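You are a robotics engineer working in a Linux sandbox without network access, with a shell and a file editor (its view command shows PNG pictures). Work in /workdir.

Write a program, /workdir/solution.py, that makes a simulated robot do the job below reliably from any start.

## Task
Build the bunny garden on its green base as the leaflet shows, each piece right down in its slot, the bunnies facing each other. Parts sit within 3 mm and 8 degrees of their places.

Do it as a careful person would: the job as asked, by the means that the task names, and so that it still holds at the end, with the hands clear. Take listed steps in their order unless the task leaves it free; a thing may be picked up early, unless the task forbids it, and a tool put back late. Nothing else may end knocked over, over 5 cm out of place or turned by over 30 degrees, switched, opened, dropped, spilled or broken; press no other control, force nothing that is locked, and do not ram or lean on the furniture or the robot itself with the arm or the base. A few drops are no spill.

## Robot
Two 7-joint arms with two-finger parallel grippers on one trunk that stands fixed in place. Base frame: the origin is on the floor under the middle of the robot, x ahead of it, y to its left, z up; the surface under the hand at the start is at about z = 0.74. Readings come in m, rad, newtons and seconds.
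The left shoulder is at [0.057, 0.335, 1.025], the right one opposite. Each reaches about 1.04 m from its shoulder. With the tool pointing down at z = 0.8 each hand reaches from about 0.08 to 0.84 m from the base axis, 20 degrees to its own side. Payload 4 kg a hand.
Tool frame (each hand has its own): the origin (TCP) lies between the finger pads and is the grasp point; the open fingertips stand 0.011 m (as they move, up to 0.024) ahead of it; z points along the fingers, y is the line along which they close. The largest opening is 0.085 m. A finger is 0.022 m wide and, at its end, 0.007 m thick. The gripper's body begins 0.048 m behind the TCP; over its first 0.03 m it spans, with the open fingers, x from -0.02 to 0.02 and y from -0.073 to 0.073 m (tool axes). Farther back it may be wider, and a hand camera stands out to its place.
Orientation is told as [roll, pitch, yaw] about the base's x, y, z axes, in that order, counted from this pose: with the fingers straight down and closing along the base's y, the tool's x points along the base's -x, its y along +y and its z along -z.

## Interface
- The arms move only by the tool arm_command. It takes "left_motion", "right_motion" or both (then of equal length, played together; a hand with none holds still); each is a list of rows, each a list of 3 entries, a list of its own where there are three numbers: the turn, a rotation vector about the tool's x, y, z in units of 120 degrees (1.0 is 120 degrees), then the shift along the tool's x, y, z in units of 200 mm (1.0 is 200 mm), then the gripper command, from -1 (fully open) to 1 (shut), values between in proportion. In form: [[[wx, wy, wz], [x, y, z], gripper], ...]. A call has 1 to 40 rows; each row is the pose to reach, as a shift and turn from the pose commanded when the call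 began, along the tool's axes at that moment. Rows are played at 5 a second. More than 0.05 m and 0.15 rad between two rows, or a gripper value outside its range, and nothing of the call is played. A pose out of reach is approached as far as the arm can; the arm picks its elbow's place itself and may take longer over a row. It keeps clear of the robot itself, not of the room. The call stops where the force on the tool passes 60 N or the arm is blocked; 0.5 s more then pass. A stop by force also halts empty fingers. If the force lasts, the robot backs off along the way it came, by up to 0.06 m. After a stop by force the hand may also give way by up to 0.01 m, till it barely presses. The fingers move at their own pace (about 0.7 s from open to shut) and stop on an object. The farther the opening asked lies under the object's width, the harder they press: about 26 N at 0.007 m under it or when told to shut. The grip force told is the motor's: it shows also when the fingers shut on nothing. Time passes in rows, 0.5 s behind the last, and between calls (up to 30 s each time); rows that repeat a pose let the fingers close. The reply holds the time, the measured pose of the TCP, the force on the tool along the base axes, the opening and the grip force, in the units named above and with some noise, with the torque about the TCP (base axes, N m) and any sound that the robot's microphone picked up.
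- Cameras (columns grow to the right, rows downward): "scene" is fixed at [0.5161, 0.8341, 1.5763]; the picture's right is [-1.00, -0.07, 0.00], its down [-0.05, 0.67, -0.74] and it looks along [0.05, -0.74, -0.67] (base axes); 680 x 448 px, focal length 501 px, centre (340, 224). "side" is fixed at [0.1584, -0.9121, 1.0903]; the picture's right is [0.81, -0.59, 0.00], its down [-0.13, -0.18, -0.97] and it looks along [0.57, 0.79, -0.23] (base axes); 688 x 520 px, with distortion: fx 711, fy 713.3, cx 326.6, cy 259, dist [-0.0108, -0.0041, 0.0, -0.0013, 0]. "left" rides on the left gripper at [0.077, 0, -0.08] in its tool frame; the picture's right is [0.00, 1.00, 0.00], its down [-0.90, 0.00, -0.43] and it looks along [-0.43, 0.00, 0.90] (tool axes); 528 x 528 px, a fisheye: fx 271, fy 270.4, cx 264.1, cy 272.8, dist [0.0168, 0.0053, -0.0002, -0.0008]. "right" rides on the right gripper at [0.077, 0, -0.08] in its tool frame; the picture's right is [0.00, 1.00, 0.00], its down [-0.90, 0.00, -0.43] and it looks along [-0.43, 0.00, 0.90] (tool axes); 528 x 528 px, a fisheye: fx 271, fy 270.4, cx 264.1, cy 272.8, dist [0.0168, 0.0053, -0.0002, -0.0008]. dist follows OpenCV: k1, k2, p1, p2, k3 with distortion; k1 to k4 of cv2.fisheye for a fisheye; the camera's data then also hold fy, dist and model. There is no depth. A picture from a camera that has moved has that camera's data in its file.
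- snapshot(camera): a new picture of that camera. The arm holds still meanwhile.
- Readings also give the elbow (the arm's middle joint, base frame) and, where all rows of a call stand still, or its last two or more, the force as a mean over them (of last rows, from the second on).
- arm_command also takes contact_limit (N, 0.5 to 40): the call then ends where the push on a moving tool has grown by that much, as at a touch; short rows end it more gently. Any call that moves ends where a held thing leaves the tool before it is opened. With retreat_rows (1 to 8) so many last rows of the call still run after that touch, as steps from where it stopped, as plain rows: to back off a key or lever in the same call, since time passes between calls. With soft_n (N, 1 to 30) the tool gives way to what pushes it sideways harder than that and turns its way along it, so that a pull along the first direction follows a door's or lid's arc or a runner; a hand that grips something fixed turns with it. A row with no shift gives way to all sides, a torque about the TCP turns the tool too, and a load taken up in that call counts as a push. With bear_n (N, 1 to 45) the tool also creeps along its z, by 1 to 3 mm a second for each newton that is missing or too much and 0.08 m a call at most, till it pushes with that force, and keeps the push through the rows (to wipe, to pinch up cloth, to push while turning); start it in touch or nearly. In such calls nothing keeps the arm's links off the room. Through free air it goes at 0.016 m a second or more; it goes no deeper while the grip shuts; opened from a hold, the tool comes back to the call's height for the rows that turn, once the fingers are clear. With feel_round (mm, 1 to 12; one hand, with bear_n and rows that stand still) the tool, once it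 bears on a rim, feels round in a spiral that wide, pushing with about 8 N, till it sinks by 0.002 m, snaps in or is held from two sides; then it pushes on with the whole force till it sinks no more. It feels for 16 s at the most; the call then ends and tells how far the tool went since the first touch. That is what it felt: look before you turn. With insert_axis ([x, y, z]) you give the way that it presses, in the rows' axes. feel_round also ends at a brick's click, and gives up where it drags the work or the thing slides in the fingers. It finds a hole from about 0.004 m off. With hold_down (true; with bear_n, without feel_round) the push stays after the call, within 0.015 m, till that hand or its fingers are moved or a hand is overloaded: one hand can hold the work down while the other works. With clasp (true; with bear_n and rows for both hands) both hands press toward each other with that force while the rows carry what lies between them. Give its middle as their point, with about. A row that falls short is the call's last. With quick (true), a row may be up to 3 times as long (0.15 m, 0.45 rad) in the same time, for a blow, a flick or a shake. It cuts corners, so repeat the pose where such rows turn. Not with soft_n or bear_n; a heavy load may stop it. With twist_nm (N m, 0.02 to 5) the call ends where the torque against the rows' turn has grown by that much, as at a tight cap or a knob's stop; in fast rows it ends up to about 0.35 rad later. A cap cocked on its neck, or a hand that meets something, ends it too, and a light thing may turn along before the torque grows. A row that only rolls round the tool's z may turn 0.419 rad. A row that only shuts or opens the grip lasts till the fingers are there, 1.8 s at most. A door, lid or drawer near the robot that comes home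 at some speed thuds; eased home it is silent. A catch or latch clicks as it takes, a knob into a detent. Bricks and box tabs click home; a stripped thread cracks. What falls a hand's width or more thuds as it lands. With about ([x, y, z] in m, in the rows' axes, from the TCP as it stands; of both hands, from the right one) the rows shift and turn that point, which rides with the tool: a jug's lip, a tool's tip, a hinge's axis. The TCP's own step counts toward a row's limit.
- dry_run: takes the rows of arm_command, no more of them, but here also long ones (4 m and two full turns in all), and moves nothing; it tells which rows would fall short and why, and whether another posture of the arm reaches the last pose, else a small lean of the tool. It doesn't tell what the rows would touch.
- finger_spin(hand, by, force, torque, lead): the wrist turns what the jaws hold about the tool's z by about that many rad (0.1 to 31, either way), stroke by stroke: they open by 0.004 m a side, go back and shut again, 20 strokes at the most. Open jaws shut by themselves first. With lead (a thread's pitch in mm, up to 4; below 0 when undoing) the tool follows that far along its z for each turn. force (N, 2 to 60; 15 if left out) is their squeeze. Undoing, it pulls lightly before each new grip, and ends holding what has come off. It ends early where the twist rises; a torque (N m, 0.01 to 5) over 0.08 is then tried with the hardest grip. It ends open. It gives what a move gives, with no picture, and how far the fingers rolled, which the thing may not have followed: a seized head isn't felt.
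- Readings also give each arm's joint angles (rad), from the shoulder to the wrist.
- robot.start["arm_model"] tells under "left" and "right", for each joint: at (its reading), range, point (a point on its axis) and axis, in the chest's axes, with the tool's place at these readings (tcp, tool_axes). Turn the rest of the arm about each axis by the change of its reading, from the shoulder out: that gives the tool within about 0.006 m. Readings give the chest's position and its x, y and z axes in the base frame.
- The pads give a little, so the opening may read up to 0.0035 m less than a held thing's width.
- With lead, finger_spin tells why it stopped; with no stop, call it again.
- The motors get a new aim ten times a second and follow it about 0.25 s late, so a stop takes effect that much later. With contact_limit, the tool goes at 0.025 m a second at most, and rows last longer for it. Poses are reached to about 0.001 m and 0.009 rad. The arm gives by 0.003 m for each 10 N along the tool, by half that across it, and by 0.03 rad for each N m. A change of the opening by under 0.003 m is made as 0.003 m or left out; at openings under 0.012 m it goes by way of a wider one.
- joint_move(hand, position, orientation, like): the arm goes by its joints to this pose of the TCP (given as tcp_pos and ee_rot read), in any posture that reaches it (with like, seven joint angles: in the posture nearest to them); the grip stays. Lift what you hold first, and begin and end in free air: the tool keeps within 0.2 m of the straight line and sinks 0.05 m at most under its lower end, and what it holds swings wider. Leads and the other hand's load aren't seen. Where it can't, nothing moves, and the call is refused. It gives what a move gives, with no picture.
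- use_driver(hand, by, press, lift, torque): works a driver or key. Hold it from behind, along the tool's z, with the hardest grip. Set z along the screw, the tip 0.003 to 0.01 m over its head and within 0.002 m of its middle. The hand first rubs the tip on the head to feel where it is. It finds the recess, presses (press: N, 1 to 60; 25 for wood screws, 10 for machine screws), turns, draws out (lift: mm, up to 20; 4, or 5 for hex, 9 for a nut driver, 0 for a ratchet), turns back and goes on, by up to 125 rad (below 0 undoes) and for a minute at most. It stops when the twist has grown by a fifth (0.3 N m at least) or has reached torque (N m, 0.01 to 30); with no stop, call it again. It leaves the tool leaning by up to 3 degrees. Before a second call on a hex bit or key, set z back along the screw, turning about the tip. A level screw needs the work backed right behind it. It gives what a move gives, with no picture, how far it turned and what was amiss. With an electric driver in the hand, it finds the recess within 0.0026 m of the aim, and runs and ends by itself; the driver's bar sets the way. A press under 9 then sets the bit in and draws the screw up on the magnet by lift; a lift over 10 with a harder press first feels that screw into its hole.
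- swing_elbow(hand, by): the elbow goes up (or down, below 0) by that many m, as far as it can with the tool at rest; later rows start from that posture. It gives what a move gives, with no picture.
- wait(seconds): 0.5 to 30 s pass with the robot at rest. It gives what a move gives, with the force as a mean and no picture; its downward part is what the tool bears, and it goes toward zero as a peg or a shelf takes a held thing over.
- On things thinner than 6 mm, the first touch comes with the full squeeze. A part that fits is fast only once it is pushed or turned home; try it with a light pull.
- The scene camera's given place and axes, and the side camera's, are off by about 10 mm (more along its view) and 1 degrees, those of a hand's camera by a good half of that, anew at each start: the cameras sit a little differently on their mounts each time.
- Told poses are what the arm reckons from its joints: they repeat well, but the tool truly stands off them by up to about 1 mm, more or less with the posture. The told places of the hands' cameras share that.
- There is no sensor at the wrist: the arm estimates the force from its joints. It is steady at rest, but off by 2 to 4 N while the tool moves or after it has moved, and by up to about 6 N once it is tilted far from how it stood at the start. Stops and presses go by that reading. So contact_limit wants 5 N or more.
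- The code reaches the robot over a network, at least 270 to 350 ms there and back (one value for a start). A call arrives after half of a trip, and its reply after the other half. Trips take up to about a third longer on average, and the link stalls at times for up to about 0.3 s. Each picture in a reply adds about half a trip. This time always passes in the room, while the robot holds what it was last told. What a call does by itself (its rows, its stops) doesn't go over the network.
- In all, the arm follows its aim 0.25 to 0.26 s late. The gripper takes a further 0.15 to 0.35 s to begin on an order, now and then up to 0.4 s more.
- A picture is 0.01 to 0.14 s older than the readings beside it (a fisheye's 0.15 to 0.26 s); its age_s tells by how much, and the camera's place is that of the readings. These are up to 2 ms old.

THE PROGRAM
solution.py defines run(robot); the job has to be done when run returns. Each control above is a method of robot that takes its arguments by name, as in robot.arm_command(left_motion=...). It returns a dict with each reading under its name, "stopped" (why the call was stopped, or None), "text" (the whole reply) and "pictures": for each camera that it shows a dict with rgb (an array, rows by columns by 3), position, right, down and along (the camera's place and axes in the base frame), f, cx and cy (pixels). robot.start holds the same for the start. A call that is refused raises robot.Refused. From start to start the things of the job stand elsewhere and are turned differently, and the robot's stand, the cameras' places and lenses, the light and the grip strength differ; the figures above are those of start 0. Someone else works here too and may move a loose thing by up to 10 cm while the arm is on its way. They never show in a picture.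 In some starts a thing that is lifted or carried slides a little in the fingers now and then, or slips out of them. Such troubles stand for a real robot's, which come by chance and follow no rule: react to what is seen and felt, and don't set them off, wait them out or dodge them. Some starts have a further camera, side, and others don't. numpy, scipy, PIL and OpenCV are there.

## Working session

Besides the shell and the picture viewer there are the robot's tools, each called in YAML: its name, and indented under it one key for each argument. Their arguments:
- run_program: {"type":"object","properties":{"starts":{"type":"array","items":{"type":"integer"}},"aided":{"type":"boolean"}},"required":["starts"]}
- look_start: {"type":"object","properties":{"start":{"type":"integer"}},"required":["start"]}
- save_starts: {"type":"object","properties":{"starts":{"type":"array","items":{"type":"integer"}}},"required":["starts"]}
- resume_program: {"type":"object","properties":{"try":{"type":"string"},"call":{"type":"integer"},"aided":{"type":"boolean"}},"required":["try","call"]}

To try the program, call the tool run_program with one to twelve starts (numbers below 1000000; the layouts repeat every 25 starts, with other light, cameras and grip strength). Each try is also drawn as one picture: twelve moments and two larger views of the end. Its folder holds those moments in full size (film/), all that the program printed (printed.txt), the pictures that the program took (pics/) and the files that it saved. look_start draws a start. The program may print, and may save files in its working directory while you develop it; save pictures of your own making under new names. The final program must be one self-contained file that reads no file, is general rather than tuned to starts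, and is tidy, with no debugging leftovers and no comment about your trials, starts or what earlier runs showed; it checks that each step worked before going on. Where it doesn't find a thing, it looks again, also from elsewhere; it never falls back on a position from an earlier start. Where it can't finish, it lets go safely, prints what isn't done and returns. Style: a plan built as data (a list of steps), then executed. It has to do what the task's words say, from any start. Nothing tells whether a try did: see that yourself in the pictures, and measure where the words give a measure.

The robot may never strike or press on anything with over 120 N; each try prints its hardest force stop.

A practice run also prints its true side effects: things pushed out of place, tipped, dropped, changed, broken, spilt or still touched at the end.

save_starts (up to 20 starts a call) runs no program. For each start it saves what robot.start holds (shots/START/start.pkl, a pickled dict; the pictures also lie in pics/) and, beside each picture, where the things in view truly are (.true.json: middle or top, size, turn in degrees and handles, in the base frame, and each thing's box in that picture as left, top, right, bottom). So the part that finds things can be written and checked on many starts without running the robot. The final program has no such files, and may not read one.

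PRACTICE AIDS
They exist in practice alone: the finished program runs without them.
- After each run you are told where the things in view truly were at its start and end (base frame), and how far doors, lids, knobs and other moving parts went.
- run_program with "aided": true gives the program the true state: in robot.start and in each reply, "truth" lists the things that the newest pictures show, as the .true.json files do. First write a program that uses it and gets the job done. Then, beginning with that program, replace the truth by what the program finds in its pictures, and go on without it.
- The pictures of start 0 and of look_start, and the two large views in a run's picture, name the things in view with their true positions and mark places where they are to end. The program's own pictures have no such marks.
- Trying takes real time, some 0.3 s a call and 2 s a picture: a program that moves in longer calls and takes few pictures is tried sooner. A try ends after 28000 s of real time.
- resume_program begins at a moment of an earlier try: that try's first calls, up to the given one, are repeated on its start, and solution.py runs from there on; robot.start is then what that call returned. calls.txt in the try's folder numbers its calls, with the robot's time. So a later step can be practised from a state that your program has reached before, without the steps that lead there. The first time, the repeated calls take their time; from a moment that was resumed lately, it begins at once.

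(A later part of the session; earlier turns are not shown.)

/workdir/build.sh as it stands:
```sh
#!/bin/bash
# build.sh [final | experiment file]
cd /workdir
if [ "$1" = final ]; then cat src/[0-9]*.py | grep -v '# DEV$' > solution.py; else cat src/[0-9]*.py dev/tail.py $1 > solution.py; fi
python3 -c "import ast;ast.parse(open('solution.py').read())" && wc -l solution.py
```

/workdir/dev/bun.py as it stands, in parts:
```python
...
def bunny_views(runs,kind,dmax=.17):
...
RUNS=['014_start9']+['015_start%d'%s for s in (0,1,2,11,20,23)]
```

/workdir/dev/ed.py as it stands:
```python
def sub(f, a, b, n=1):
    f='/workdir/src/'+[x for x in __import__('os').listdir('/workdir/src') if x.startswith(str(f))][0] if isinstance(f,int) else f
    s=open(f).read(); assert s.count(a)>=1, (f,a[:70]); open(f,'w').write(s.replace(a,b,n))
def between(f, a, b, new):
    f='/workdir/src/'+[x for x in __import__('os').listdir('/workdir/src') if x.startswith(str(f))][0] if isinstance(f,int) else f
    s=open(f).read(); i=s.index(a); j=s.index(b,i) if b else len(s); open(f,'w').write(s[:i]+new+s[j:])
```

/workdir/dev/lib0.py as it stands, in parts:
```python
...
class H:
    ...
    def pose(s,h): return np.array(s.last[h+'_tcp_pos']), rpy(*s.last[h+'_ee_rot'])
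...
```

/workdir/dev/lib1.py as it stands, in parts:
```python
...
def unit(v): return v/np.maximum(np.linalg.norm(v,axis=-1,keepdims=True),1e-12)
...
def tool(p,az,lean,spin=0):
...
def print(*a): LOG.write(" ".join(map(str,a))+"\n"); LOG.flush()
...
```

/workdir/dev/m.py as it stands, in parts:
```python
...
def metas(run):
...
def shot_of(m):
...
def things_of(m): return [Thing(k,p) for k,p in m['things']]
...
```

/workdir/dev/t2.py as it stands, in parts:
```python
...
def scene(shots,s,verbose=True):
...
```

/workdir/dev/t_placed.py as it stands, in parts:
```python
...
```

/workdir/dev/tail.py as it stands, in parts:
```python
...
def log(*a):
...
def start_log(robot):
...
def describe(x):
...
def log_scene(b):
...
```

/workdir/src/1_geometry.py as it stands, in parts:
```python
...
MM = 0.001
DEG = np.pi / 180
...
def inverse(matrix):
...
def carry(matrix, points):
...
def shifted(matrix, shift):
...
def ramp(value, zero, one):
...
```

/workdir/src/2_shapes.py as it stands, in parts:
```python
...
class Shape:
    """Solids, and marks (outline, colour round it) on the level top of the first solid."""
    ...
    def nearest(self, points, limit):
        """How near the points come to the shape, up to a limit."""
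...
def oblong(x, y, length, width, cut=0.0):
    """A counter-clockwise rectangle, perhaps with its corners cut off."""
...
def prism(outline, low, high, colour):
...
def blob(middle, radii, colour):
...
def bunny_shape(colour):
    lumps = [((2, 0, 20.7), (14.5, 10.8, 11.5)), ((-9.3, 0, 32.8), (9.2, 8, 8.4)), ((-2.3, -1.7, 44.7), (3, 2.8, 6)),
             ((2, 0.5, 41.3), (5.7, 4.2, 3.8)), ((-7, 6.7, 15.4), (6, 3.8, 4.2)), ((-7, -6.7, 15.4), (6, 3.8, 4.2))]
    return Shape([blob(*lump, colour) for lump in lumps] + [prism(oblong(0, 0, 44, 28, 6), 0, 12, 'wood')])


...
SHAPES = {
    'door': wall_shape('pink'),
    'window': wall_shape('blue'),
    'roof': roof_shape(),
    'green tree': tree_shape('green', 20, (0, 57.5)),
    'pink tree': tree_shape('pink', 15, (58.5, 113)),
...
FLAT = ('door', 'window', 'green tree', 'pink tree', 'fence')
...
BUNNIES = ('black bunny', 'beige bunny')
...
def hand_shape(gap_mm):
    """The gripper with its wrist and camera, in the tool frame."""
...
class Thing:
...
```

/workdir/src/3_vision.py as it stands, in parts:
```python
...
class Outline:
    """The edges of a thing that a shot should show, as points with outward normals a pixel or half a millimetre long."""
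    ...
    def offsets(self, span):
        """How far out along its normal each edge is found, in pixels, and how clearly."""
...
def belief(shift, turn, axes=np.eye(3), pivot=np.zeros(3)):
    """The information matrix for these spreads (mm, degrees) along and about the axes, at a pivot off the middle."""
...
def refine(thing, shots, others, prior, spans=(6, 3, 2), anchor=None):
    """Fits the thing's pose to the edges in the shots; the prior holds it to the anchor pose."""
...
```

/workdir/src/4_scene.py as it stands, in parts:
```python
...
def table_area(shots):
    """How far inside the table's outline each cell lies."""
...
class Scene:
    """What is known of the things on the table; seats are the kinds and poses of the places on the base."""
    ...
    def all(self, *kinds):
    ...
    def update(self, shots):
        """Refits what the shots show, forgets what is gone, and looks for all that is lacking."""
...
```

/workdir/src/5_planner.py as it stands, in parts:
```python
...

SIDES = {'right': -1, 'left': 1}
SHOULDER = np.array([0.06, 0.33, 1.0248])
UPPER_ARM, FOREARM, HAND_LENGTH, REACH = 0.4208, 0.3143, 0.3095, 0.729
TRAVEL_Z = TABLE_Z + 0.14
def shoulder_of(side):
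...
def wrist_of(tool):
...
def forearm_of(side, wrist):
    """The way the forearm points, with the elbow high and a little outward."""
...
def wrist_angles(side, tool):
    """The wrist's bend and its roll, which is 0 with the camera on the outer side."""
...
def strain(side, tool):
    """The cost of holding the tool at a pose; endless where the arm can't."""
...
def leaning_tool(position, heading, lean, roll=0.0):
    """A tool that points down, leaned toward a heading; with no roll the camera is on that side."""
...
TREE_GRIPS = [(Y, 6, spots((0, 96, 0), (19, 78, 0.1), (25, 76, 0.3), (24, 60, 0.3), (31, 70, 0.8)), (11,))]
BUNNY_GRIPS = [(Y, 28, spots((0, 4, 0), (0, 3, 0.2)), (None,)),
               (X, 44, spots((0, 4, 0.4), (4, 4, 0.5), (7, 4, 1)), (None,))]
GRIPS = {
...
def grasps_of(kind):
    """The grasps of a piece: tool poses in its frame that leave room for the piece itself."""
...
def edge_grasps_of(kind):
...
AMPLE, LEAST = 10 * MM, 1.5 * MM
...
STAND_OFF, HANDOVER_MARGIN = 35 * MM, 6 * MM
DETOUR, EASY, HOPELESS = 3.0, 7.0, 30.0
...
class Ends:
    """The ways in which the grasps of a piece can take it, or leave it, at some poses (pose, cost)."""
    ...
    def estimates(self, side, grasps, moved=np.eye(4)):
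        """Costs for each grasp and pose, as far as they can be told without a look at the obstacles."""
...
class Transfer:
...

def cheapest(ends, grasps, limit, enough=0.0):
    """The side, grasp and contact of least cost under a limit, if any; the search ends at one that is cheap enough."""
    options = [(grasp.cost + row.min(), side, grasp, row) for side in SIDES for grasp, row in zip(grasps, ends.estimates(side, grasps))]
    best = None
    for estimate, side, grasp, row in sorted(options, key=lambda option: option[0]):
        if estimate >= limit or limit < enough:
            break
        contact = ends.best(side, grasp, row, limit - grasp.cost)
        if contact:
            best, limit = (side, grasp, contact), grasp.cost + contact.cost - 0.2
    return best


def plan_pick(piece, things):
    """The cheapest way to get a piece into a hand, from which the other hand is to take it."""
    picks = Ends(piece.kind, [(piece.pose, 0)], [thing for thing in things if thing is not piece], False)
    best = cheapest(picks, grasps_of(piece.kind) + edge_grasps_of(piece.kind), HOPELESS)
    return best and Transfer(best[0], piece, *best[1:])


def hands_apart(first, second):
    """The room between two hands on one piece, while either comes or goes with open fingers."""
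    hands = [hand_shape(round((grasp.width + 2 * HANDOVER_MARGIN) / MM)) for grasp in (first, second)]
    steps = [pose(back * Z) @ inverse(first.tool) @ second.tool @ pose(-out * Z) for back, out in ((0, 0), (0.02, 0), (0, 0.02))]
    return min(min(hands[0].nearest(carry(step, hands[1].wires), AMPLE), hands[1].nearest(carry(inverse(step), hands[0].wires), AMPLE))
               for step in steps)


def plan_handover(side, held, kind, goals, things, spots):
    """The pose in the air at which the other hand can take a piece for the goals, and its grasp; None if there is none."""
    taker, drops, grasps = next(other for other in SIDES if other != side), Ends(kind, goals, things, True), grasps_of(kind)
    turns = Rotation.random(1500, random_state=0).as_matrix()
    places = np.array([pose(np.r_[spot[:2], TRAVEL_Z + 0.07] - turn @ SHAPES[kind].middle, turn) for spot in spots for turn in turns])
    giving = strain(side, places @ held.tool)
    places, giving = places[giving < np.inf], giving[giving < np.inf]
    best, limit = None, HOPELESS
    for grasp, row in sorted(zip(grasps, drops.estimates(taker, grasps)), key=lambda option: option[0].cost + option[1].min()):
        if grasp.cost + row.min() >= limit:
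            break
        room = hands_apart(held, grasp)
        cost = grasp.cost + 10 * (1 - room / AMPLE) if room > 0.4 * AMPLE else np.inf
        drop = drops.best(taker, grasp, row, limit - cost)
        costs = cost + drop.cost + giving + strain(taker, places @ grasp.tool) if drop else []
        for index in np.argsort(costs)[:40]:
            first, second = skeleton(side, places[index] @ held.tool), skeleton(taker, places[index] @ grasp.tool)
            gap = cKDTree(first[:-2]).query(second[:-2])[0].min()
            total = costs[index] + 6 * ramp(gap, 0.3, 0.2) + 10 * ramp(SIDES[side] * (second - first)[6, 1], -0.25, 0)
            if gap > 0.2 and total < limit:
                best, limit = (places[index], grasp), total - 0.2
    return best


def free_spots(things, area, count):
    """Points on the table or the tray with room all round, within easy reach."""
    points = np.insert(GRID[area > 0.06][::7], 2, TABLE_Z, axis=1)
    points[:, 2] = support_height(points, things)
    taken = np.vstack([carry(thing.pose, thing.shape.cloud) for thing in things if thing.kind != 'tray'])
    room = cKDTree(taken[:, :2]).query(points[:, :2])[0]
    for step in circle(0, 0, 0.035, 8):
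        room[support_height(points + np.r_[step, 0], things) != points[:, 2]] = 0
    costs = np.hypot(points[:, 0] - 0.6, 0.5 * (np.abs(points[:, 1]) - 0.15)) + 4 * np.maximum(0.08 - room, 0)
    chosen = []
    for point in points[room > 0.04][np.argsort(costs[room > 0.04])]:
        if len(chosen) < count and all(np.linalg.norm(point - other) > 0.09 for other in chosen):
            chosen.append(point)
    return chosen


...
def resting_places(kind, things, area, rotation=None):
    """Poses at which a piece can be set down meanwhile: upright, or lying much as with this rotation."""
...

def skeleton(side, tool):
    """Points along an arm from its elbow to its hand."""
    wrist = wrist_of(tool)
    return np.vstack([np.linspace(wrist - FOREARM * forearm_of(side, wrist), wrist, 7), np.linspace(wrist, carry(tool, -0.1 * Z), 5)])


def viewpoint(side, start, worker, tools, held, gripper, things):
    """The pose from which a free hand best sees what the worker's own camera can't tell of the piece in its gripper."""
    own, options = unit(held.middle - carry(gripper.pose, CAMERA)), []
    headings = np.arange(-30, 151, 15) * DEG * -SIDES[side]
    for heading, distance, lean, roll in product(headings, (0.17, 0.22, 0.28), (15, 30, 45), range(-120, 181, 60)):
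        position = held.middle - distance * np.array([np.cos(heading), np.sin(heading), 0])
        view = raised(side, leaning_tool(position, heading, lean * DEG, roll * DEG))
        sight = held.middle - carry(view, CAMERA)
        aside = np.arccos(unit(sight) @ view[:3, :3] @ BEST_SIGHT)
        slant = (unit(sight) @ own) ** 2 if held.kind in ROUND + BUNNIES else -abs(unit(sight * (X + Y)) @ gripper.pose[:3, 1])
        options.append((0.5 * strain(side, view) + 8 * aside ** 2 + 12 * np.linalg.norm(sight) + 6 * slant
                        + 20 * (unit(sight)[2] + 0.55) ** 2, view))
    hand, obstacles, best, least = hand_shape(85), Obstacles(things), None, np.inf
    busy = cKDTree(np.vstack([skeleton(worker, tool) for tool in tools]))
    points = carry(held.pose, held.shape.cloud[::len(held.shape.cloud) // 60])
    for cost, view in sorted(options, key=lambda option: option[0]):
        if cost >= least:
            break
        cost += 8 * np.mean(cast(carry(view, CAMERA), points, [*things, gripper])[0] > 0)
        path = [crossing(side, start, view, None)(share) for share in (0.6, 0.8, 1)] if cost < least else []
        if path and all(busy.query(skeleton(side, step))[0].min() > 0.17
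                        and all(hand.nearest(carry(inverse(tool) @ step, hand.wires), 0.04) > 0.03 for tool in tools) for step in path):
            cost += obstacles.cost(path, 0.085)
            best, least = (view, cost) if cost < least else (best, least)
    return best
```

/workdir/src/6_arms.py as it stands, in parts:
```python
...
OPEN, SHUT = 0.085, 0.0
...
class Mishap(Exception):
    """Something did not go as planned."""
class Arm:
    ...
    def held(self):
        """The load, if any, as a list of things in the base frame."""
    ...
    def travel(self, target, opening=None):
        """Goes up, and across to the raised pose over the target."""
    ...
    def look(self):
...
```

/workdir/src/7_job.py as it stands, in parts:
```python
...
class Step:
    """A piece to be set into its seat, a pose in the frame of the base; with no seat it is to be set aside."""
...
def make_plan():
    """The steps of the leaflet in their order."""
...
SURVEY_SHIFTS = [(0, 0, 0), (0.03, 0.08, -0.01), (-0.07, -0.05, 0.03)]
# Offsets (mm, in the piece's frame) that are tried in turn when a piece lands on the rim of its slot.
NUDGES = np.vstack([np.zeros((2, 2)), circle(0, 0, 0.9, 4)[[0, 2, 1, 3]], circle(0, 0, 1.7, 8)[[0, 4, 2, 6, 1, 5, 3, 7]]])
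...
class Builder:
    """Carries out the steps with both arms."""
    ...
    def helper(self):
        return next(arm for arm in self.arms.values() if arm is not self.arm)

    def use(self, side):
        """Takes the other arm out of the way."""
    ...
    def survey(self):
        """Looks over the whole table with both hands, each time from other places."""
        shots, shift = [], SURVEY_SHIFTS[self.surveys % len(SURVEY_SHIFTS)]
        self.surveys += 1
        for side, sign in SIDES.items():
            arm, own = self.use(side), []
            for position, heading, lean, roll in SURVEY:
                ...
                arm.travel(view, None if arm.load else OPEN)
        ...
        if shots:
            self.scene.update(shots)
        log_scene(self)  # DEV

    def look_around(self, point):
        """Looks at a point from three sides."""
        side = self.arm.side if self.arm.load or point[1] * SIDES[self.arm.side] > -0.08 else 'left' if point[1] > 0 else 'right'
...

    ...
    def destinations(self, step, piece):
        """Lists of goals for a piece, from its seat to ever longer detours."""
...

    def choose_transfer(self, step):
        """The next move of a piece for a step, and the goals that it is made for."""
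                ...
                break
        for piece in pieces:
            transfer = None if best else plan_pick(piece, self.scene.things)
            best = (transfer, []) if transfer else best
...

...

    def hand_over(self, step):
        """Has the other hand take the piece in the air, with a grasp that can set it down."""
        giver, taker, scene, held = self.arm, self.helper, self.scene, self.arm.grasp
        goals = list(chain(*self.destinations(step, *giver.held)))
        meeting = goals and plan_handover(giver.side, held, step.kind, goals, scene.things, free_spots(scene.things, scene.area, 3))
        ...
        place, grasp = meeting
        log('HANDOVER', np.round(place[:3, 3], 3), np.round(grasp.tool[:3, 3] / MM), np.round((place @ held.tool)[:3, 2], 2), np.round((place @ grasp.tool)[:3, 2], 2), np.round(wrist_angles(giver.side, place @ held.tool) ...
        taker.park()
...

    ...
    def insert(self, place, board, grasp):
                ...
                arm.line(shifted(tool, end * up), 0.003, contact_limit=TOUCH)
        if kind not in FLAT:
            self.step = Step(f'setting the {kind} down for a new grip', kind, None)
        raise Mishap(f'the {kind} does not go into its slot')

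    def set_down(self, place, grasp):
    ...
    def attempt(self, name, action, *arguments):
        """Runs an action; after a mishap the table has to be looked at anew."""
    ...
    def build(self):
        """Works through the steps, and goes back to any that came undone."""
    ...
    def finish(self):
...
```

View /workdir/view/a.png

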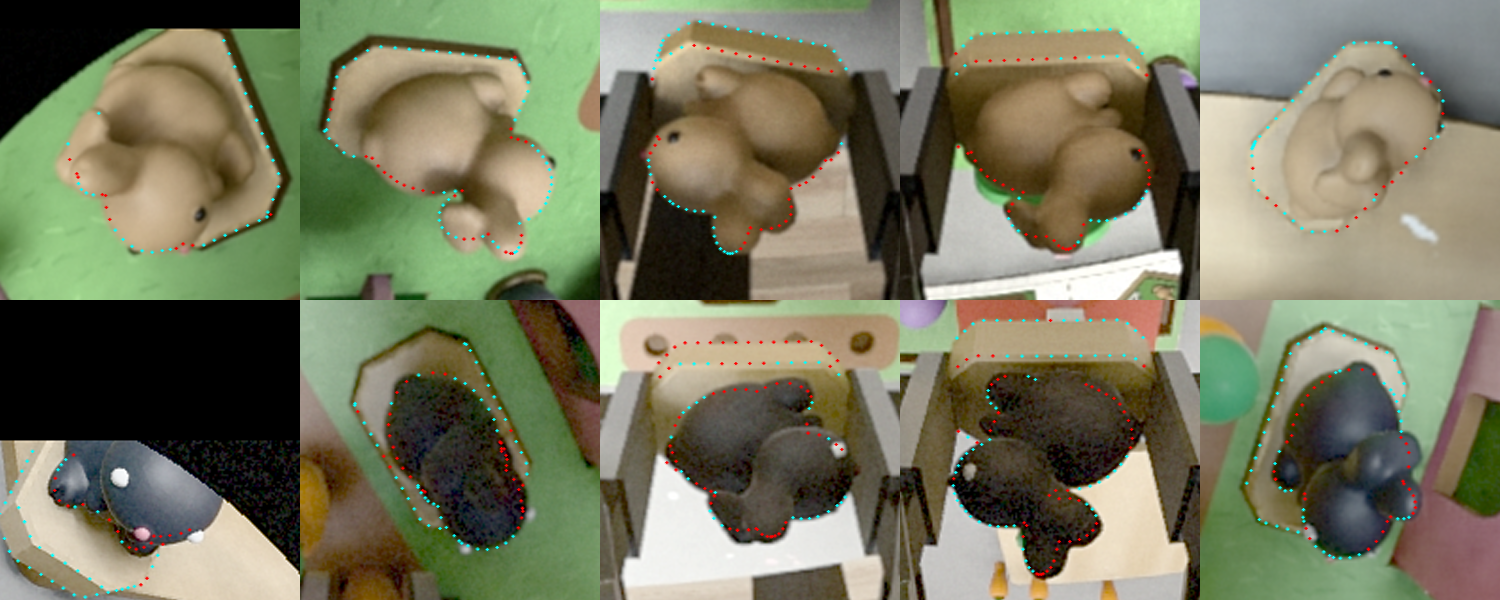

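```bash
cd /workdir && cat > dev/fitbun.py <<'E'
exec(open('/workdir/dev/bun.py').read())
V=[]
for kind in BUNNIES:
    W=sorted(bunny_views(RUNS,kind,.2),key=lambda v:np.linalg.norm(v[5])); ch=[]
    for v in W:
        if all(unit(v[5])@unit(w[5])<.993 for w in ch): ch.append(v)
    for run,k,s,P,o,c in ch[:22]:
        o=[x for x in o if np.linalg.norm(x.middle-P[:3,3])<x.shape.radius+.04]
        V.append([kind,s,P,o,P])
print(len(V),flush=True)
p=np.array([2,20.7,14.5,10.8,11.5, -9.3,32.8,9.2,8,8.4, -1.8,-1.9,45.2,3,2.8,6.2, 1,1.5,41.3,4.5,3.5,3.8, 5.5,2,42,3,2.5,3, -7,6.7,15.4,6,3.8,4.2, 14.5,20,3.2, 6.])
def shape(p,colour):
    L=[((p[0],0,p[1]),p[2:5]),((p[5],0,p[6]),p[7:10]),(p[10:13],p[13:16]),(p[16:19],p[19:22]),(p[22:25],p[25:28]),(p[28:31],p[31:34]),(p[28:31]*(1,-1,1),p[31:34]),((p[34],0,p[35]),(p[36],)*3)]
    s=Shape([blob(*l,colour) for l in L]+[prism(oblong(0,0,44,28,p[37]),0,12,'wood')]); return s
def score(p,refit=False):
    S={'black bunny':shape(p,'black'),'beige bunny':shape(p,'beige')}; tot=0
    for v in V:
        kind,s,P,o,Q=v
        if refit: v[4]=Q=refine(Thing(kind,Q,S[kind]),[s],o,belief(.8,.8),spans=(4,3,2),anchor=P).pose
        ol=Outline(s,Thing(kind,Q,S[kind]),o); d,c=ol.offsets(3); tot+=ol.weights@(np.sqrt(c)*np.exp(-(d/1.2)**2))/ol.weights.sum()
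    return tot/len(V)
p0=p.copy()
for step in (.6,.5,.4,.3,.2):
    best=score(p,True)
    for i in range(len(p)):
        for sg in (1,-1):
            q=p.copy(); q[i]+=sg*step; sc=score(q)
            if sc>best+4e-4: p,best=q,sc; break
    print(step,round(best,3),np.round(p,1).tolist(),flush=True)
E
nohup python3 dev/fitbun.py > /tmp/fitbun.txt 2>&1 &
cat > /tmp/e.py <<'E'
exec(open('/workdir/dev/ed.py').read())
between(5,'def plan_pick(','def free_spots(','''def hands_apart(first, second):
    """The room between two hands on one piece, while either comes or goes with open fingers."""
    if np.linalg.norm(carry(first.tool, -0.13 * Z) - carry(second.tool, -0.13 * Z)) < 0.1:
        return 0
    hands = [hand_shape(round((grasp.width + 2 * HANDOVER_MARGIN) / MM)) for grasp in (first, second)]
    steps = [pose(back * Z) @ inverse(first.tool) @ second.tool @ pose(-out * Z) for back, out in ((0, 0), (0.02, 0), (0, 0.02))]
    return min(min(hands[0].nearest(carry(step, hands[1].wires), AMPLE), hands[1].nearest(carry(inverse(step), hands[0].wires), AMPLE))
               for step in steps)


class Relay:
    """Plans how one hand passes a piece to the other in the air, so that it can go to one of the goals."""

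    def __init__(self, kind, goals, things, spots):
        self.kind, self.things, self.drops, self.known = kind, things, Ends(kind, goals, things, True), {}
        self.takers = {side: ranked(self.drops, grasps_of(kind), [side]) for side in SIDES}
        self.places = np.array([pose(np.r_[spot[:2], TRAVEL_Z + 0.07] - turn @ SHAPES[kind].middle, turn)
                                for spot in spots for turn in Rotation.random(1500, random_state=0).as_matrix()])

    def drop_cost(self, side, grasp, row):
        if (side, grasp) not in self.known:
            drop = self.drops.best(side, grasp, row, HOPELESS)
            self.known[side, grasp] = grasp.cost + drop.cost if drop else np.inf
        return self.known[side, grasp]

    def effort(self, side, grasp):
        tools = self.places @ grasp.tool
        return strain(side, tools) + 4 * (1 + tools[:, 2, 2]) ** 2

    def meeting(self, giver, held, limit=HOPELESS):
        """The cost, the piece's pose and the other hand's grasp of the best handover from this grasp, if there is any."""
        best, giving = None, self.effort(giver, held)
        for estimate, taker, grasp, row in self.takers[OTHER_SIDE[giver]]:
            if estimate >= limit or best and limit < EASY:
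                break
            cost = self.drop_cost(taker, grasp, row) if held.tool[:3, 2] @ grasp.tool[:3, 2] < 0.8 else np.inf
            room = hands_apart(held, grasp) / AMPLE if cost < limit else 0
            costs = cost + 10 * (1 - room) + giving + self.effort(taker, grasp) if room > 0.4 else []
            for index in [index for index in np.argsort(costs)[:40] if costs[index] < limit]:
                first, second = skeleton(giver, self.places[index] @ held.tool), skeleton(taker, self.places[index] @ grasp.tool)
                gap = cKDTree(first[:-2]).query(second[:-2])[0].min()
                total = costs[index] + 6 * ramp(gap, 0.3, 0.2) + 10 * ramp(SIDES[giver] * (second - first)[-5, 1], -0.25, 0)
                if gap > 0.2 and total < limit:
                    best, limit = (total, self.places[index], grasp), total - 0.2
        return best

    def pick(self, piece):
        """A cheap way to get the piece into a hand from which the other can take it, if there is any."""
        picks, best, limit = Ends(self.kind, [(piece.pose, 0)], self.things, False), None, HOPELESS
        for estimate, side, grasp, row in ranked(picks, grasps_of(self.kind) + edge_grasps_of(self.kind)):
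            if estimate >= limit - EASY:
                break
            contact = picks.best(side, grasp, row, limit - grasp.cost)
            meeting = contact and self.meeting(side, grasp, limit - grasp.cost - contact.cost)
            if meeting:
                best, limit = Transfer(side, piece, grasp, contact), grasp.cost + contact.cost + meeting[0] - 1
        return best


''')
between(5,'def cheapest(','        if estimate >= limit or limit < enough','''def ranked(ends, grasps, sides=SIDES):
    """Estimated cost, side, grasp and the estimates for each pose, the cheapest first."""
    options = [(grasp.cost + row.min(), side, grasp, row) for side in sides for grasp, row in zip(grasps, ends.estimates(side, grasps))]
    return sorted(options, key=lambda option: option[0])


def cheapest(ends, grasps, limit, enough):
    """The side, grasp and contact of least cost under a limit, if any; the search ends at one that is cheap enough."""
    best = None
    for estimate, side, grasp, row in ranked(ends, grasps):
''')
sub(5,"SIDES = {'right': -1, 'left': 1}\n","SIDES, OTHER_SIDE = {'right': -1, 'left': 1}, {'right': 'left', 'left': 'right'}\n")
between(5,'def skeleton(','def viewpoint(','''def skeleton(side, tool):
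    """Points along an arm from its shoulder to its hand; the last five begin at the wrist."""
    wrist = wrist_of(tool)
    elbow = wrist - FOREARM * forearm_of(side, wrist)
    return np.vstack([np.linspace(shoulder_of(side), elbow, 8), np.linspace(elbow, wrist, 7), np.linspace(wrist, carry(tool, -0.1 * Z), 5)])


''')
sub(5,'''BUNNY_GRIPS = [(Y, 28, spots((0, 4, 0), (0, 3, 0.2)), (None,)),
               (X, 44, spots((0, 4, 0.4), (4, 4, 0.5), (7, 4, 1)), (None,))]''','''BUNNY_GRIPS = [(Y, 21.6, spots((0, 13.5, 0)), (None,)), (X, 37, spots((0, 13.5, 0.4), (4, 13.5, 0.7)), (None,)),
               (Y, 28, spots((0, 4, 3), (0, 3, 3.2)), (None,)), (X, 44, spots((0, 4, 3.4), (4, 4, 3.5), (7, 4, 4)), (None,))]''')
# --- job
sub(7,"        return next(arm for arm in self.arms.values() if arm is not self.arm)","        return self.arms[OTHER_SIDE[self.arm.side]]")
sub(7,'''    def choose_transfer(''','''    def relay(self, step, piece):
        """The planner for passing a piece from hand to hand; at worst it goes to any place where it can stand."""
        others = [thing for thing in self.scene.things if thing is not piece]
        goals = [*chain(*self.destinations(step, piece)), *((rest, 2 * EASY) for rest in resting_places(step.kind, others, self.scene.area))]
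        spots = free_spots(others, self.scene.area, 3)
        if not goals or not spots:
            raise Mishap(f'there is no room for the {step.kind}')
        return Relay(step.kind, goals, others, spots)

    def choose_transfer(''')
sub(7,"transfer = None if best else plan_pick(piece, self.scene.things)","transfer = None if best else self.relay(step, piece).pick(piece)")
between(7,"        goals = list(chain(*self.destinations(step, *giver.held)))","        log('HANDOVER'","""        meeting = self.relay(step, *giver.held).meeting(giver.side, held)
        if not meeting:
            self.take_anew(f'no way was found to set the {step.kind} down')
        _, place, grasp = meeting
""")
sub(7,"giver, taker, scene, held = self.arm, self.helper, self.scene, self.arm.grasp","giver, taker, held = self.arm, self.helper, self.arm.grasp")
sub(7,'''        if kind not in FLAT:
            self.step = Step(f'setting the {kind} down for a new grip', kind, None)
        raise Mishap(f'the {kind} does not go into its slot')
''','''        return self.take_anew(f'the {kind} does not go into its slot')
''')
sub(7,'''    def hand_over(''','''    def take_anew(self, reason):
        """Gives up on the grip: the piece in the hand is to be set down, and picked up again."""
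        self.step = Step(f'a new grip on the {self.step.kind}', self.step.kind, None)
        raise Mishap(reason)

    def hand_over(''')
E
python3 /tmp/e.py && ./build.sh && cat > /tmp/a.py <<'E'
exec(open('/workdir/dev/m.py').read())
def builder(run,k):
    M=metas(run); m=M[max(j for j in M if j<k)]; b=Builder.__new__(Builder); b.plan=make_plan(); b.scene=Scene([(s.kind,s.seat) for s in b.plan]); b.scene.things=things_of(m)
    b.scene.area=table_area([shot_of(M[j]) for j in list(M)[:14]]); return b,M
b,M=builder('015_start20',438)
t=time.time(); tr,g=b.choose_transfer(b.plan[10]); print(describe(tr),time.time()-t)
t=time.time(); c,place,grasp=b.relay(b.plan[10],tr.piece).meeting(tr.side,tr.grasp); print(c,place[:3,3],grasp.tool[:3,3]/MM,(place@grasp.tool)[:3,2],(place@tr.grasp.tool)[:3,2],time.time()-t)
# arm distances for helper views
import re
for run in ['015_start%d'%s for s in (0,1,2,11,20,23)]:
    M=metas(run); out=[]
    for l in open(f'runs/{run}/log.txt'):
        if ' view (' in l:
            k=int(l.split()[0]); ks=[j for j in M if j>k][:2]; m,h=M[ks[0]],M[ks[1]]
            if h['side']==m['side']: continue
            d=min(cKDTree(skeleton(m['side'],T)).query(skeleton(h['side'],h['tool']))[0].min() for T in (m['tool'],M[k]['tool']))
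            out.append(round(d,2))
    print(run,sorted(map(float,out))[:6])
E
python3 /tmp/a.py; cat /tmp/fitbun.txt
```

```text
2302 solution.py
left cost 2.0 w6 tip [-33.   0.  31.] lean 38 | pick 1.1 at [0.751 0.282 0.743] tilt 1 open 18 back q [ 1.6 -1.3] r 0.724 | drop 1.1 q [ 1.6 -1.3] r 0.724 15.74850058555603
11.283947061311691 [ 0.567 -0.205  0.922] [48.004  0.    59.222] [ 0.286  0.228 -0.931] [-0.049 -0.459 -0.887] 2.622220039367676
015_start0 [0.16, 0.2, 0.22, 0.22, 0.24, 0.24]
015_start1 [0.14, 0.21, 0.21, 0.21, 0.23, 0.24]
015_start2 [0.18, 0.18, 0.19, 0.19, 0.23, 0.24]
015_start11 [0.15, 0.2, 0.22, 0.22, 0.23, 0.23]
015_start20 [0.17, 0.17, 0.2, 0.23, 0.23, 0.24]
015_start23 [0.11, 0.19, 0.19, 0.19, 0.23, 0.24]
44
0.6 0.559 [2.0, 20.7, 14.5, 11.4, 11.5, -9.9, 32.8, 9.2, 8.6, 8.4, -1.8, -1.9, 45.8, 3.6, 2.8, 6.2, 0.4, 2.1, 41.9, 4.5, 4.1, 4.4, 4.9, 1.4, 41.4, 2.4, 2.5, 3.0, -7.0, 7.3, 14.8, 6.6, 3.8, 4.2, 14.5, 20.6, 3.2, 6.0]
```

```bash
cd /workdir && cat > /tmp/e.py <<'E'
exec(open('/workdir/dev/ed.py').read())
between(7,'        """Looks at a point from three sides."""','        self.scene.update(shots)\n        log_scene(self)  # DEV\n\n    def take_stock','''        """Looks at a point from four sides."""
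        side = self.arm.side if self.arm.load or point[1] * SIDES[self.arm.side] > -0.08 else 'left' if point[1] > 0 else 'right'
        arm, shots, way = self.use(side), [], point - shoulder_of(side)
        for offset, lean, roll in AROUND[::1 if wrist_angles(side, arm.aim)[1] < 0 else -1]:
            view = leaning_tool(np.r_[point[:2], TRAVEL_Z + 0.02], np.arctan2(way[1], way[0]), lean * DEG, roll * DEG)
            view = shifted(view, offset * view[:3, 0] * (X + Y))
            view[0, 3] = np.clip(view[0, 3], 0.5, 0.72)
            arm.travel(view, None if arm.load else OPEN)
            shots.append(arm.look())
''')
sub(7,'''# Offsets (mm, in the piece's frame)''','''# Shift toward the camera's side, lean and roll of the views around a point.
AROUND = [(0.05, 10, -85), (0.04, 8, 0), (-0.17, 18, 0), (0.05, 10, 85)]
# Offsets (mm, in the piece's frame)''')
E
python3 /tmp/e.py; cat > dev/x_bunny.py <<'E'


def run(robot):
    start_log(robot)
    plan = make_plan(); b = Builder(robot, plan)
    r = robot.dry_run(left_motion=[[[0, 0, 0], [0, 0, 0.1], -1]]); log('DRY', {k: v for k, v in r.items() if k != 'truth'})
    r = robot.dry_run(left_motion=[[[0, 0, 0], [0, 0, 0.1], -1], [[0, 0, 0], [-1, -6, 0.1], -1]]); log('DRY', {k: v for k, v in r.items() if k != 'truth'})
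    b.base_origin = b.base_approved = np.eye(4); b.place_base = lambda: True
    for k in range(4):
        b.plan = plan[:3] + plan[6:8]
        b.build()
        for kind in BUNNIES if k < 3 else ():
            b.step = Step('aside', kind, None); b.attempt('aside', b.advance, b.step)
            if b.unsure: b.attempt('look', b.take_stock)
    b.finish()
E
sleep 240; cat /tmp/fitbun.txt
```

```text
44
0.6 0.559 [2.0, 20.7, 14.5, 11.4, 11.5, -9.9, 32.8, 9.2, 8.6, 8.4, -1.8, -1.9, 45.8, 3.6, 2.8, 6.2, 0.4, 2.1, 41.9, 4.5, 4.1, 4.4, 4.9, 1.4, 41.4, 2.4, 2.5, 3.0, -7.0, 7.3, 14.8, 6.6, 3.8, 4.2, 14.5, 20.6, 3.2, 6.0]
0.5 0.595 [1.5, 20.7, 14.5, 11.4, 12.0, -9.9, 32.8, 9.2, 9.1, 8.4, -2.3, -1.9, 45.8, 4.1, 2.8, 6.2, 0.4, 2.6, 41.9, 5.0, 4.6, 4.9, 4.9, 0.9, 41.4, 2.4, 2.5, 2.5, -7.0, 7.3, 14.8, 6.6, 4.3, 3.7, 14.5, 21.1, 3.2, 6.0]
0.4 0.612 [1.1, 20.7, 14.5, 11.4, 12.4, -9.9, 32.8, 9.2, 9.1, 8.4, -2.3, -1.5, 45.8, 4.1, 2.8, 6.2, 0.8, 2.6, 41.9, 5.0, 4.6, 4.9, 4.9, 0.9, 41.4, 2.4, 2.1, 2.5, -7.0, 7.3, 15.2, 6.6, 4.3, 3.7, 14.5, 21.1, 3.2, 6.0]
0.3 0.618 [1.1, 20.7, 14.5, 11.4, 12.4, -9.9, 32.8, 9.2, 9.1, 8.4, -2.3, -1.5, 45.8, 4.1, 2.8, 6.2, 1.1, 2.6, 41.9, 5.0, 4.6, 4.9, 4.9, 0.9, 41.4, 2.4, 2.1, 2.2, -7.0, 7.3, 15.2, 6.6, 4.3, 3.7, 14.5, 21.1, 3.2, 6.0]
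0.2 0.62 [1.1, 20.7, 14.5, 11.4, 12.4, -9.9, 32.8, 9.4, 9.1, 8.4, -2.3, -1.5, 45.8, 4.1, 2.8, 6.2, 1.1, 2.6, 41.9, 5.0, 4.6, 4.9, 4.9, 1.1, 41.4, 2.4, 2.1, 2.2, -7.2, 7.3, 15.2, 6.6, 4.3, 3.7, 14.5, 21.1, 3.2, 6.0]
```

```bash
cd /workdir && cat > /tmp/e.py <<'E'
exec(open('/workdir/dev/ed.py').read())
between(2,"    lumps = [((2, 0, 20.7)","    return Shape([blob(*lump","""    lumps = [((1.1, 0, 20.7), (14.5, 11.4, 12.3)), ((-9.9, 0, 32.8), (9.3, 9, 8.4)), ((14.5, 0, 21.1), (3.2, 3.2, 3.2)),
             ((-2.3, -1.5, 45.8), (4.1, 2.8, 6.2)), ((1.3, 2.5, 41.9), (5.3, 4.6, 4.8)),
             ((-7.2, 7.3, 15.2), (6.6, 4.3, 3.7)), ((-7.2, -7.3, 15.2), (6.6, 4.3, 3.7))]
""")
sub(5,"[(Y, 21.6, spots((0, 13.5, 0)), (None,)), (X, 37,","[(Y, 23, spots((0, 13.5, 0)), (None,)), (X, 38,")
E
python3 /tmp/e.py; ./build.sh dev/x_bunny.py; python3 - <<'E'
exec(open('/workdir/dev/env.py').read())
print(Counter(round(g.width/MM) for g in grasps_of('black bunny')))
E
python3 dev/t_placed.py bunny 015_start{0,1,2,20,23} | cut -c1-110
```

```text
2320 solution.py
Counter({44: 330, 38: 150, 28: 132, 23: 50})
start0 248 black bunny 0.13/0.10 0.4mm 3d | 0.50/0.41 4.7mm 12d  [ 1.5  4.9 -4.1] y-0 t0/13 0.2s
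start0 313 beige bunny 0.61/0.35 0.5mm 1d | 0.62/0.35 1.0mm 1d  [0.2 0.2 0. ] y1 t0/0 0.1s
start0 638 black bunny 0.57/0.38 0.4mm 1d | 0.64/0.44 7.3mm 3d  [ 0.5 -0.   0.1] y-0 t0/0 0.1s
start1 248 black bunny 0.36/0.27 1.4mm 4d | 0.58/0.44 4.4mm 12d  [-4.5  0.4 -4.1] y-0 t0/12 0.2s
start1 346 black bunny 0.47/0.34 0.1mm 0d | 0.47/0.34 0.3mm 1d  [ 0.8 -0.1 -0. ] y-0 t0/0 0.2s
start1 481 beige bunny 0.50/0.34 1.7mm 2d | 0.51/0.36 1.4mm 1d  [-0.4 -1.3 -0.2] y-0 t0/0 0.1s
start2 240 black bunny 0.13/0.10 1.1mm 2d | 0.40/0.31 5.5mm 11d  [-9.3  0.2 -3. ] y-1 t0/27 0.1s
start2 372 black bunny 0.76/0.60 0.6mm 1d | 0.76/0.60 1.0mm 2d  [-0.3  0.  -0.5] y-1 t0/0 0.1s
start2 397 beige bunny 0.34/0.24 0.8mm 2d | 0.57/0.42 2.6mm 7d  [-2.6 -0.7 -2.2] y0 t0/7 0.1s
start20 302 black bunny 0.47/0.35 1.3mm 5d | 0.57/0.43 4.1mm 10d  [ 1.7  3.9 -3.6] y0 t0/10 0.2s
start20 374 beige bunny 0.58/0.40 0.5mm 1d | 0.60/0.41 0.9mm 1d  [-0.9  0.3  0.3] y-1 t0/0 0.1s
start23 283 black bunny 0.61/0.46 0.2mm 1d | 0.61/0.46 1.3mm 3d  [-0.1 -0.5  0.1] y1 t0/0 0.2s
start23 308 beige bunny 0.26/0.18 1.0mm 2d | 0.59/0.41 1.9mm 7d  [-0.4 -2.6 -2.1] y-0 t0/7 0.1s
```

run_program:
  starts: [2,23]
  aided: true

```text
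start 2: the program ran to its end; ended at 4419 s after 2452 calls; force stops 0; side effects: none; picture: runs/016_start2/film.png
truly, at the start (base frame, m): garden base middle [0.678, -0.004, 0.75], turned -95.0 degrees; picket fence middle [0.575, 0.348, 0.771], turned -90.0 degrees; picket fence middle [0.619, 0.348, 0.771], turned -90.0 degrees; picket fence middle [0.663, 0.348, 0.771], turned -90.0 degrees; picket fence middle [0.707, 0.347, 0.771], turned -90.0 degrees; hutch door wall middle [0.574, 0.214, 0.782], turned -90.0 degrees; hutch window wall middle [0.618, 0.214, 0.782], turned -90.0 degrees; hutch roof middle [0.707, -0.327, 0.771], turned -33.0 degrees; green tree half middle [0.662, 0.213, 0.799], turned -90.0 degrees; pink tree half middle [0.706, 0.213, 0.799], turned -90.0 degrees; wooden carrot middle [0.513, -0.161, 0.769], turned 4.0 degrees; wooden carrot middle [0.607, -0.396, 0.769], turned -123.0 degrees; wooden carrot middle [0.545, -0.298, 0.772], turned -93.0 degrees; wooden carrot middle [0.704, -0.402, 0.769], turned 84.0 degrees; black garden bunny middle [0.581, -0.133, 0.763], turned 166.0 degrees; beige garden bunny middle [0.653, -0.188, 0.775], turned 132.0 degrees
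truly, at the end (base frame, m): garden base middle [0.679, -0.007, 0.75], turned -95.0 degrees; picket fence middle [0.575, 0.348, 0.771], turned -90.0 degrees; picket fence middle [0.619, 0.348, 0.771], turned -90.0 degrees; picket fence middle [0.663, 0.348, 0.771], turned -90.0 degrees; picket fence middle [0.707, 0.347, 0.771], turned -90.0 degrees; hutch door wall middle [0.687, 0.05, 0.79], turned -95.0 degrees; hutch window wall middle [0.732, 0.046, 0.79], turned -95.0 degrees; hutch roof middle [0.709, 0.048, 0.822], turned -96.0 degrees; green tree half middle [0.662, 0.213, 0.799], turned -90.0 degrees; pink tree half middle [0.706, 0.213, 0.799], turned -90.0 degrees; wooden carrot middle [0.513, -0.161, 0.769], turned 4.0 degrees; wooden carrot middle [0.607, -0.396, 0.769], turned -123.0 degrees; wooden carrot middle [0.545, -0.298, 0.772], turned -93.0 degrees; wooden carrot middle [0.704, -0.402, 0.769], turned 84.0 degrees; black garden bunny middle [0.641, 0.054, 0.769], turned -85.0 degrees; beige garden bunny middle [0.515, 0.077, 0.766], turned -125.0 degrees
beige bunny: the beige bunny does not go into its slot
beige bunny: the beige bunny does not go into its slot
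beige bunny: the beige bunny does not go into its slot
beige bunny: the beige bunny does not go into its slot
beige bunny: the beige bunny does not go into its slot
beige bunny: the beige bunny does not go into its slot
beige bunny: the beige bunny does not go into its slot
beige bunny: the beige bunny does not go into its slot
beige bunny: the beige bunny does not go into its slot
beige bunny: the beige bunny does not go into its slot
aside: no beige bunny was found
black bunny: the black bunny does not go into its slot
black bunny: the black bunny does not go into its slot
black bunny: the black bunny does not go into its slot
black bunny: the black bunny does not go into its slot
black bunny: the black bunny does not go into its slot
a new grip on the black bunny: the black bunny may not stand as it should
door wall: the door is not where it was
black bunny: the black bunny does not go into its slot
black bunny: the black bunny slipped out of the fingers
black bunny: the fingers did not get hold of the black bunny
black bunny: no way was found to take the black bunny
black bunny: no way was found to take the black bunny
aside: no way was found to take the black bunny
aside: no beige bunny was found
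black bunny: no way was found to take the black bunny
black bunny: no way was found to take the black bunny
black bunny: no way was found to take the black bunny
black bunny: no way was found to take the black bunny
black bunny: no way was found to take the black bunny
black bunny: no way was found to take the black bunny
black bunny: no way was found to take the black bunny
black bunny: no way was found to take the black bunny
black bunny: no way was found to take the black bunny
black bunny: no way was found to take the black bunny
aside: no way was found to take the black bunny
aside: no beige bunny was found
black bunny: no way was found to take the black bunny
black bunny: no way was found to take the black bunny
black bunny: no way was found to take the black bunny
black bunny: no way was found to take the black bunny
black bunny: no way was found to take the black bunny
black bunny: no way was found to take the black bunny
black bunny: no way was found to take the black bunny
black bunny: no way was found to take the black bunny
black bunny: no way was found to take the black bunny
black bunny: no way was found to take the black bunny

start 23: the program ran to its end; ended at 2666 s after 1204 calls; force stops 0; side effects: gd black on the floor; picture: runs/016_start23/film.png
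truly, at the start (base frame, m): garden base middle [0.657, 0.021, 0.75], turned 165.0 degrees; picket fence middle [0.638, 0.369, 0.771], turned -95.0 degrees; picket fence middle [0.682, 0.365, 0.771], turned -95.0 degrees; picket fence middle [0.726, 0.362, 0.771], turned -95.0 degrees; picket fence middle [0.77, 0.358, 0.771], turned -95.0 degrees; hutch door wall middle [0.627, 0.235, 0.782], turned -95.0 degrees; hutch window wall middle [0.671, 0.232, 0.782], turned -95.0 degrees; hutch roof middle [0.7, -0.307, 0.776], turned 84.0 degrees; green tree half middle [0.715, 0.228, 0.799], turned -95.0 degrees; pink tree half middle [0.759, 0.224, 0.799], turned -95.0 degrees; wooden carrot middle [0.543, -0.218, 0.769], turned -49.0 degrees; wooden carrot middle [0.587, -0.242, 0.772], turned -91.0 degrees; wooden carrot middle [0.536, -0.287, 0.769], turned 135.0 degrees; wooden carrot middle [0.628, -0.131, 0.769], turned 23.0 degrees; black garden bunny middle [0.688, -0.21, 0.775], turned -93.0 degrees; beige garden bunny middle [0.752, -0.206, 0.775], turned 142.0 degrees
truly, at the end (base frame, m): garden base middle [0.642, -0.011, 0.75], turned 155.0 degrees; picket fence middle [0.638, 0.369, 0.771], turned -95.0 degrees; picket fence middle [0.682, 0.365, 0.771], turned -95.0 degrees; picket fence middle [0.726, 0.362, 0.771], turned -95.0 degrees; picket fence middle [0.77, 0.358, 0.771], turned -95.0 degrees; hutch door wall middle [0.694, -0.036, 0.79], turned -25.0 degrees; hutch window wall middle [0.675, -0.079, 0.79], turned 155.0 degrees; hutch roof middle [0.684, -0.058, 0.822], turned 156.0 degrees; green tree half middle [0.714, 0.228, 0.799], turned -95.0 degrees; pink tree half middle [0.758, 0.224, 0.799], turned -95.0 degrees; wooden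 carrot middle [0.543, -0.218, 0.769], turned -49.0 degrees; wooden carrot middle [0.587, -0.242, 0.772], turned -91.0 degrees; wooden carrot middle [0.536, -0.287, 0.769], turned 135.0 degrees; wooden carrot middle [0.656, -0.139, 0.749], turned 48.0 degrees; black garden bunny middle [0.234, 0.056, 0.053], turned 136.0 degrees; beige garden bunny middle [0.752, -0.206, 0.775], turned 142.0 degrees
black bunny: a hand met something on its way down
black bunny: a hand met something on its way down
black bunny: a hand met something on its way down
black bunny: a hand met something on its way down
black bunny: a hand met something on its way down
black bunny: a hand met something on its way down
black bunny: a hand met something on its way down
black bunny: a hand met something on its way down
black bunny: a hand met something on its way down
aside: the black bunny may not stand as it should
aside: no beige bunny was found
black bunny: the black bunny does not go into its slot
a new grip on the black bunny: the black bunny may not stand as it should
black bunny: the black bunny does not go into its slot
a new grip on the black bunny: the black bunny may not stand as it should
black bunny: the black bunny slipped out of the fingers
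black bunny: a hand met something on its way down
black bunny: the base is not where it was
black bunny: a hand met something on its way down
black bunny: a hand met something on its way down
black bunny: a hand met something on its way down
aside: the black bunny may not stand as it should
aside: no beige bunny was found
black bunny: the black bunny does not go into its slot
a new grip on the black bunny: the black bunny may not stand as it should
black bunny: the black bunny slipped out of the fingers
black bunny: no black bunny was found
black bunny: no black bunny was found
black bunny: no black bunny was found
black bunny: no black bunny was found
black bunny: no black bunny was found
black bunny: no black bunny was found
black bunny: no black bunny was found
aside: no black bunny was found
aside: no beige bunny was found
black bunny: no black bunny was found
black bunny: no black bunny was found
black bunny: no black bunny was found
black bunny: no black bunny was found
black bunny: no black bunny was found
black bunny: no black bunny was found
black bunny: no black bunny was found
black bunny: no black bunny was found
black bunny: no black bunny was found
black bunny: no black bunny was found
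```

```bash
cd /workdir && grep DRY runs/016_start2/log.txt | cut -c1-420; for s in 2 23; do echo == $s; grep "PICK\|  grip\|placed" runs/016_start$s/log.txt | sed 's/| pick.*//' | sed -n '10,30p' | cut -c1-110; done
```

```text
   0     0 DRY {'stopped': None, 'text': 'every row is in reach', 'every row is in reach': '', 'pictures': {}}
   0     0 DRY {'stopped': None, 'text': 'left hand would fall short: row 2 (row 2: joint 4 at its end (1 is at the shoulder); short by 0.827 m and 0.0 rad; no clear posture reaches the last pose from here)', 'left hand would fall short': 'row 2 (row 2: joint 4 at its end (1 is at the shoulder); short by 0.827 m and 0.0 rad; no clear posture reaches the last pose from here)', 'pictures': {}}
== 2
 120   268 PICK black bunny right cost 1.4 w38 tip [ 0. -1. 19.] lean 30 
 127   284    grip 37.3 [ 0.3 -0.   1. ]
 146   317    placed 0.75 381 [ 0.4  0.  -0.4] 2.1 | vs truth [ 0.1 -0.4 -0.6] y2 t1/0
 147   321 PICK beige bunny right cost 0.0 w23 tip [ 0.  0. 13.] lean 0 
 154   334    grip 23.1 [-0.   0.   0.2]
 259   504    placed 0.65 319 [-2.7  1.  -0.3] 4.0 | vs truth [-0.8 -1.  -0.3] y1 t0/0
 260   510 PICK beige bunny right cost 0.0 w23 tip [ 0.  0. 13.] lean 0 
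 267   522    grip 23.8 [-0.1 -0.2  0.2]
 371   689    placed 0.63 324 [-2.   0.7 -0.1] 5.0 | vs truth [-0.  -1.4 -0.2] y-0 t0/0
 372   694 PICK beige bunny right cost 0.0 w23 tip [ 0.  0. 13.] lean 0 
 379   707    grip 23.8 [-0.4 -0.   0.4]
 489   881    placed 0.62 319 [-2.6 -0.4 -0.1] 3.9 | vs truth [-0.6 -1.4 -0.1] y0 t0/0
 490   887 PICK beige bunny right cost 0.0 w23 tip [ 0.  0. 13.] lean 0 
 497   900    grip 23.8 [-0.2  0.2  1. ]
 598  1062    placed 0.72 307 [-0.3 -0.  -0. ] 4.0 | vs truth [-0.3 -1.1 -0.1] y1 t0/0
 599  1070 PICK beige bunny right cost 0.0 w23 tip [ 0.  0. 13.] lean 0 
 606  1082    grip 23.8 [-0.9 -0.2  0.1]
 711  1248    placed 0.62 318 [-0.6  1.4 -0.1] 3.2 | vs truth [-0.7 -0.6 -0.1] y-0 t0/0
 712  1254 PICK beige bunny right cost 0.0 w23 tip [ 0.  0. 13.] lean 0 
 719  1266    grip 23.8 [-0.4  0.7  0.8]
 831  1447    placed 0.65 307 [-1.5  0.6 -0.2] 5.3 | vs truth [-0.6 -0.4 -0.2] y-0 t0/0
== 23
 112   268 PICK black bunny right cost 4.1 w23 tip [ 1.  0. 15.] lean 8 
 119   283    grip 23.6 [ 0.3 -0.5  0.4]
 135   319    placed 0.71 425 [-0.4 -0.6  0. ] 2.8 | vs truth [-0.4  0.3 -0. ] y1 t0/0
 138   335 PICK black bunny left cost 1.1 w38 tip [ 0. -3. 16.] lean 15 
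 145   352    grip 37.6 [-0.3 -0.4  0.2]
 297   780    placed 0.08 428 [-1.   1.8 -0. ] 2.5 | vs truth [  8.  -15.2  14.9] y38 t0/104
 307   808 PICK black bunny right cost 9.9 w44 tip [ 0.  1. 12.] lean 45 
 314   838    grip 43.9 [-0.8 -0.2  0. ]
 330   872    placed 0.65 411 [-0.3  1.4 -0. ] 1.6 | vs truth [-0.3  1.2 -0.1] y0 t0/0
 332   883 PICK black bunny left cost 1.2 w38 tip [ 0. -3. 16.] lean 15 
 339   898    grip 37.6 [-0.1  0.1  0.3]
 464  1099    placed 0.24 431 [ 4.1  3.3 -0.4] 6.8 | vs truth [ 8.3  2.4 -0.6] y-88 t7/0
 473  1122 PICK black bunny left cost 1.2 w38 tip [ 0. -3. 16.] lean 15 
 480  1144    grip 37.3 [ 0.  -0.1  0. ]
 606  1345    placed 0.22 419 [-4.9  5.8  0.1] 4.2 | vs truth [10.1  1.8  0. ] y-85 t0/0
 615  1368 PICK black bunny left cost 1.2 w38 tip [ 0. -3. 16.] lean 15 
 622  1390    grip 37.3 [-0.   0.7  0.4]
 634  1424 PICK black bunny right cost 15.0 w44 tip [ 0.  2. 13.] lean 52 
 641  1443    grip 44.5 [-0.5  0.3 -0.7]
 657  1482    placed 0.72 439 [-0.4  0.9  0.1] 4.2 | vs truth [-0.5 -0.2  0.1] y1 t0/0
 659  1494 PICK black bunny left cost 1.1 w38 tip [ 0. -3. 16.] lean 15 
```

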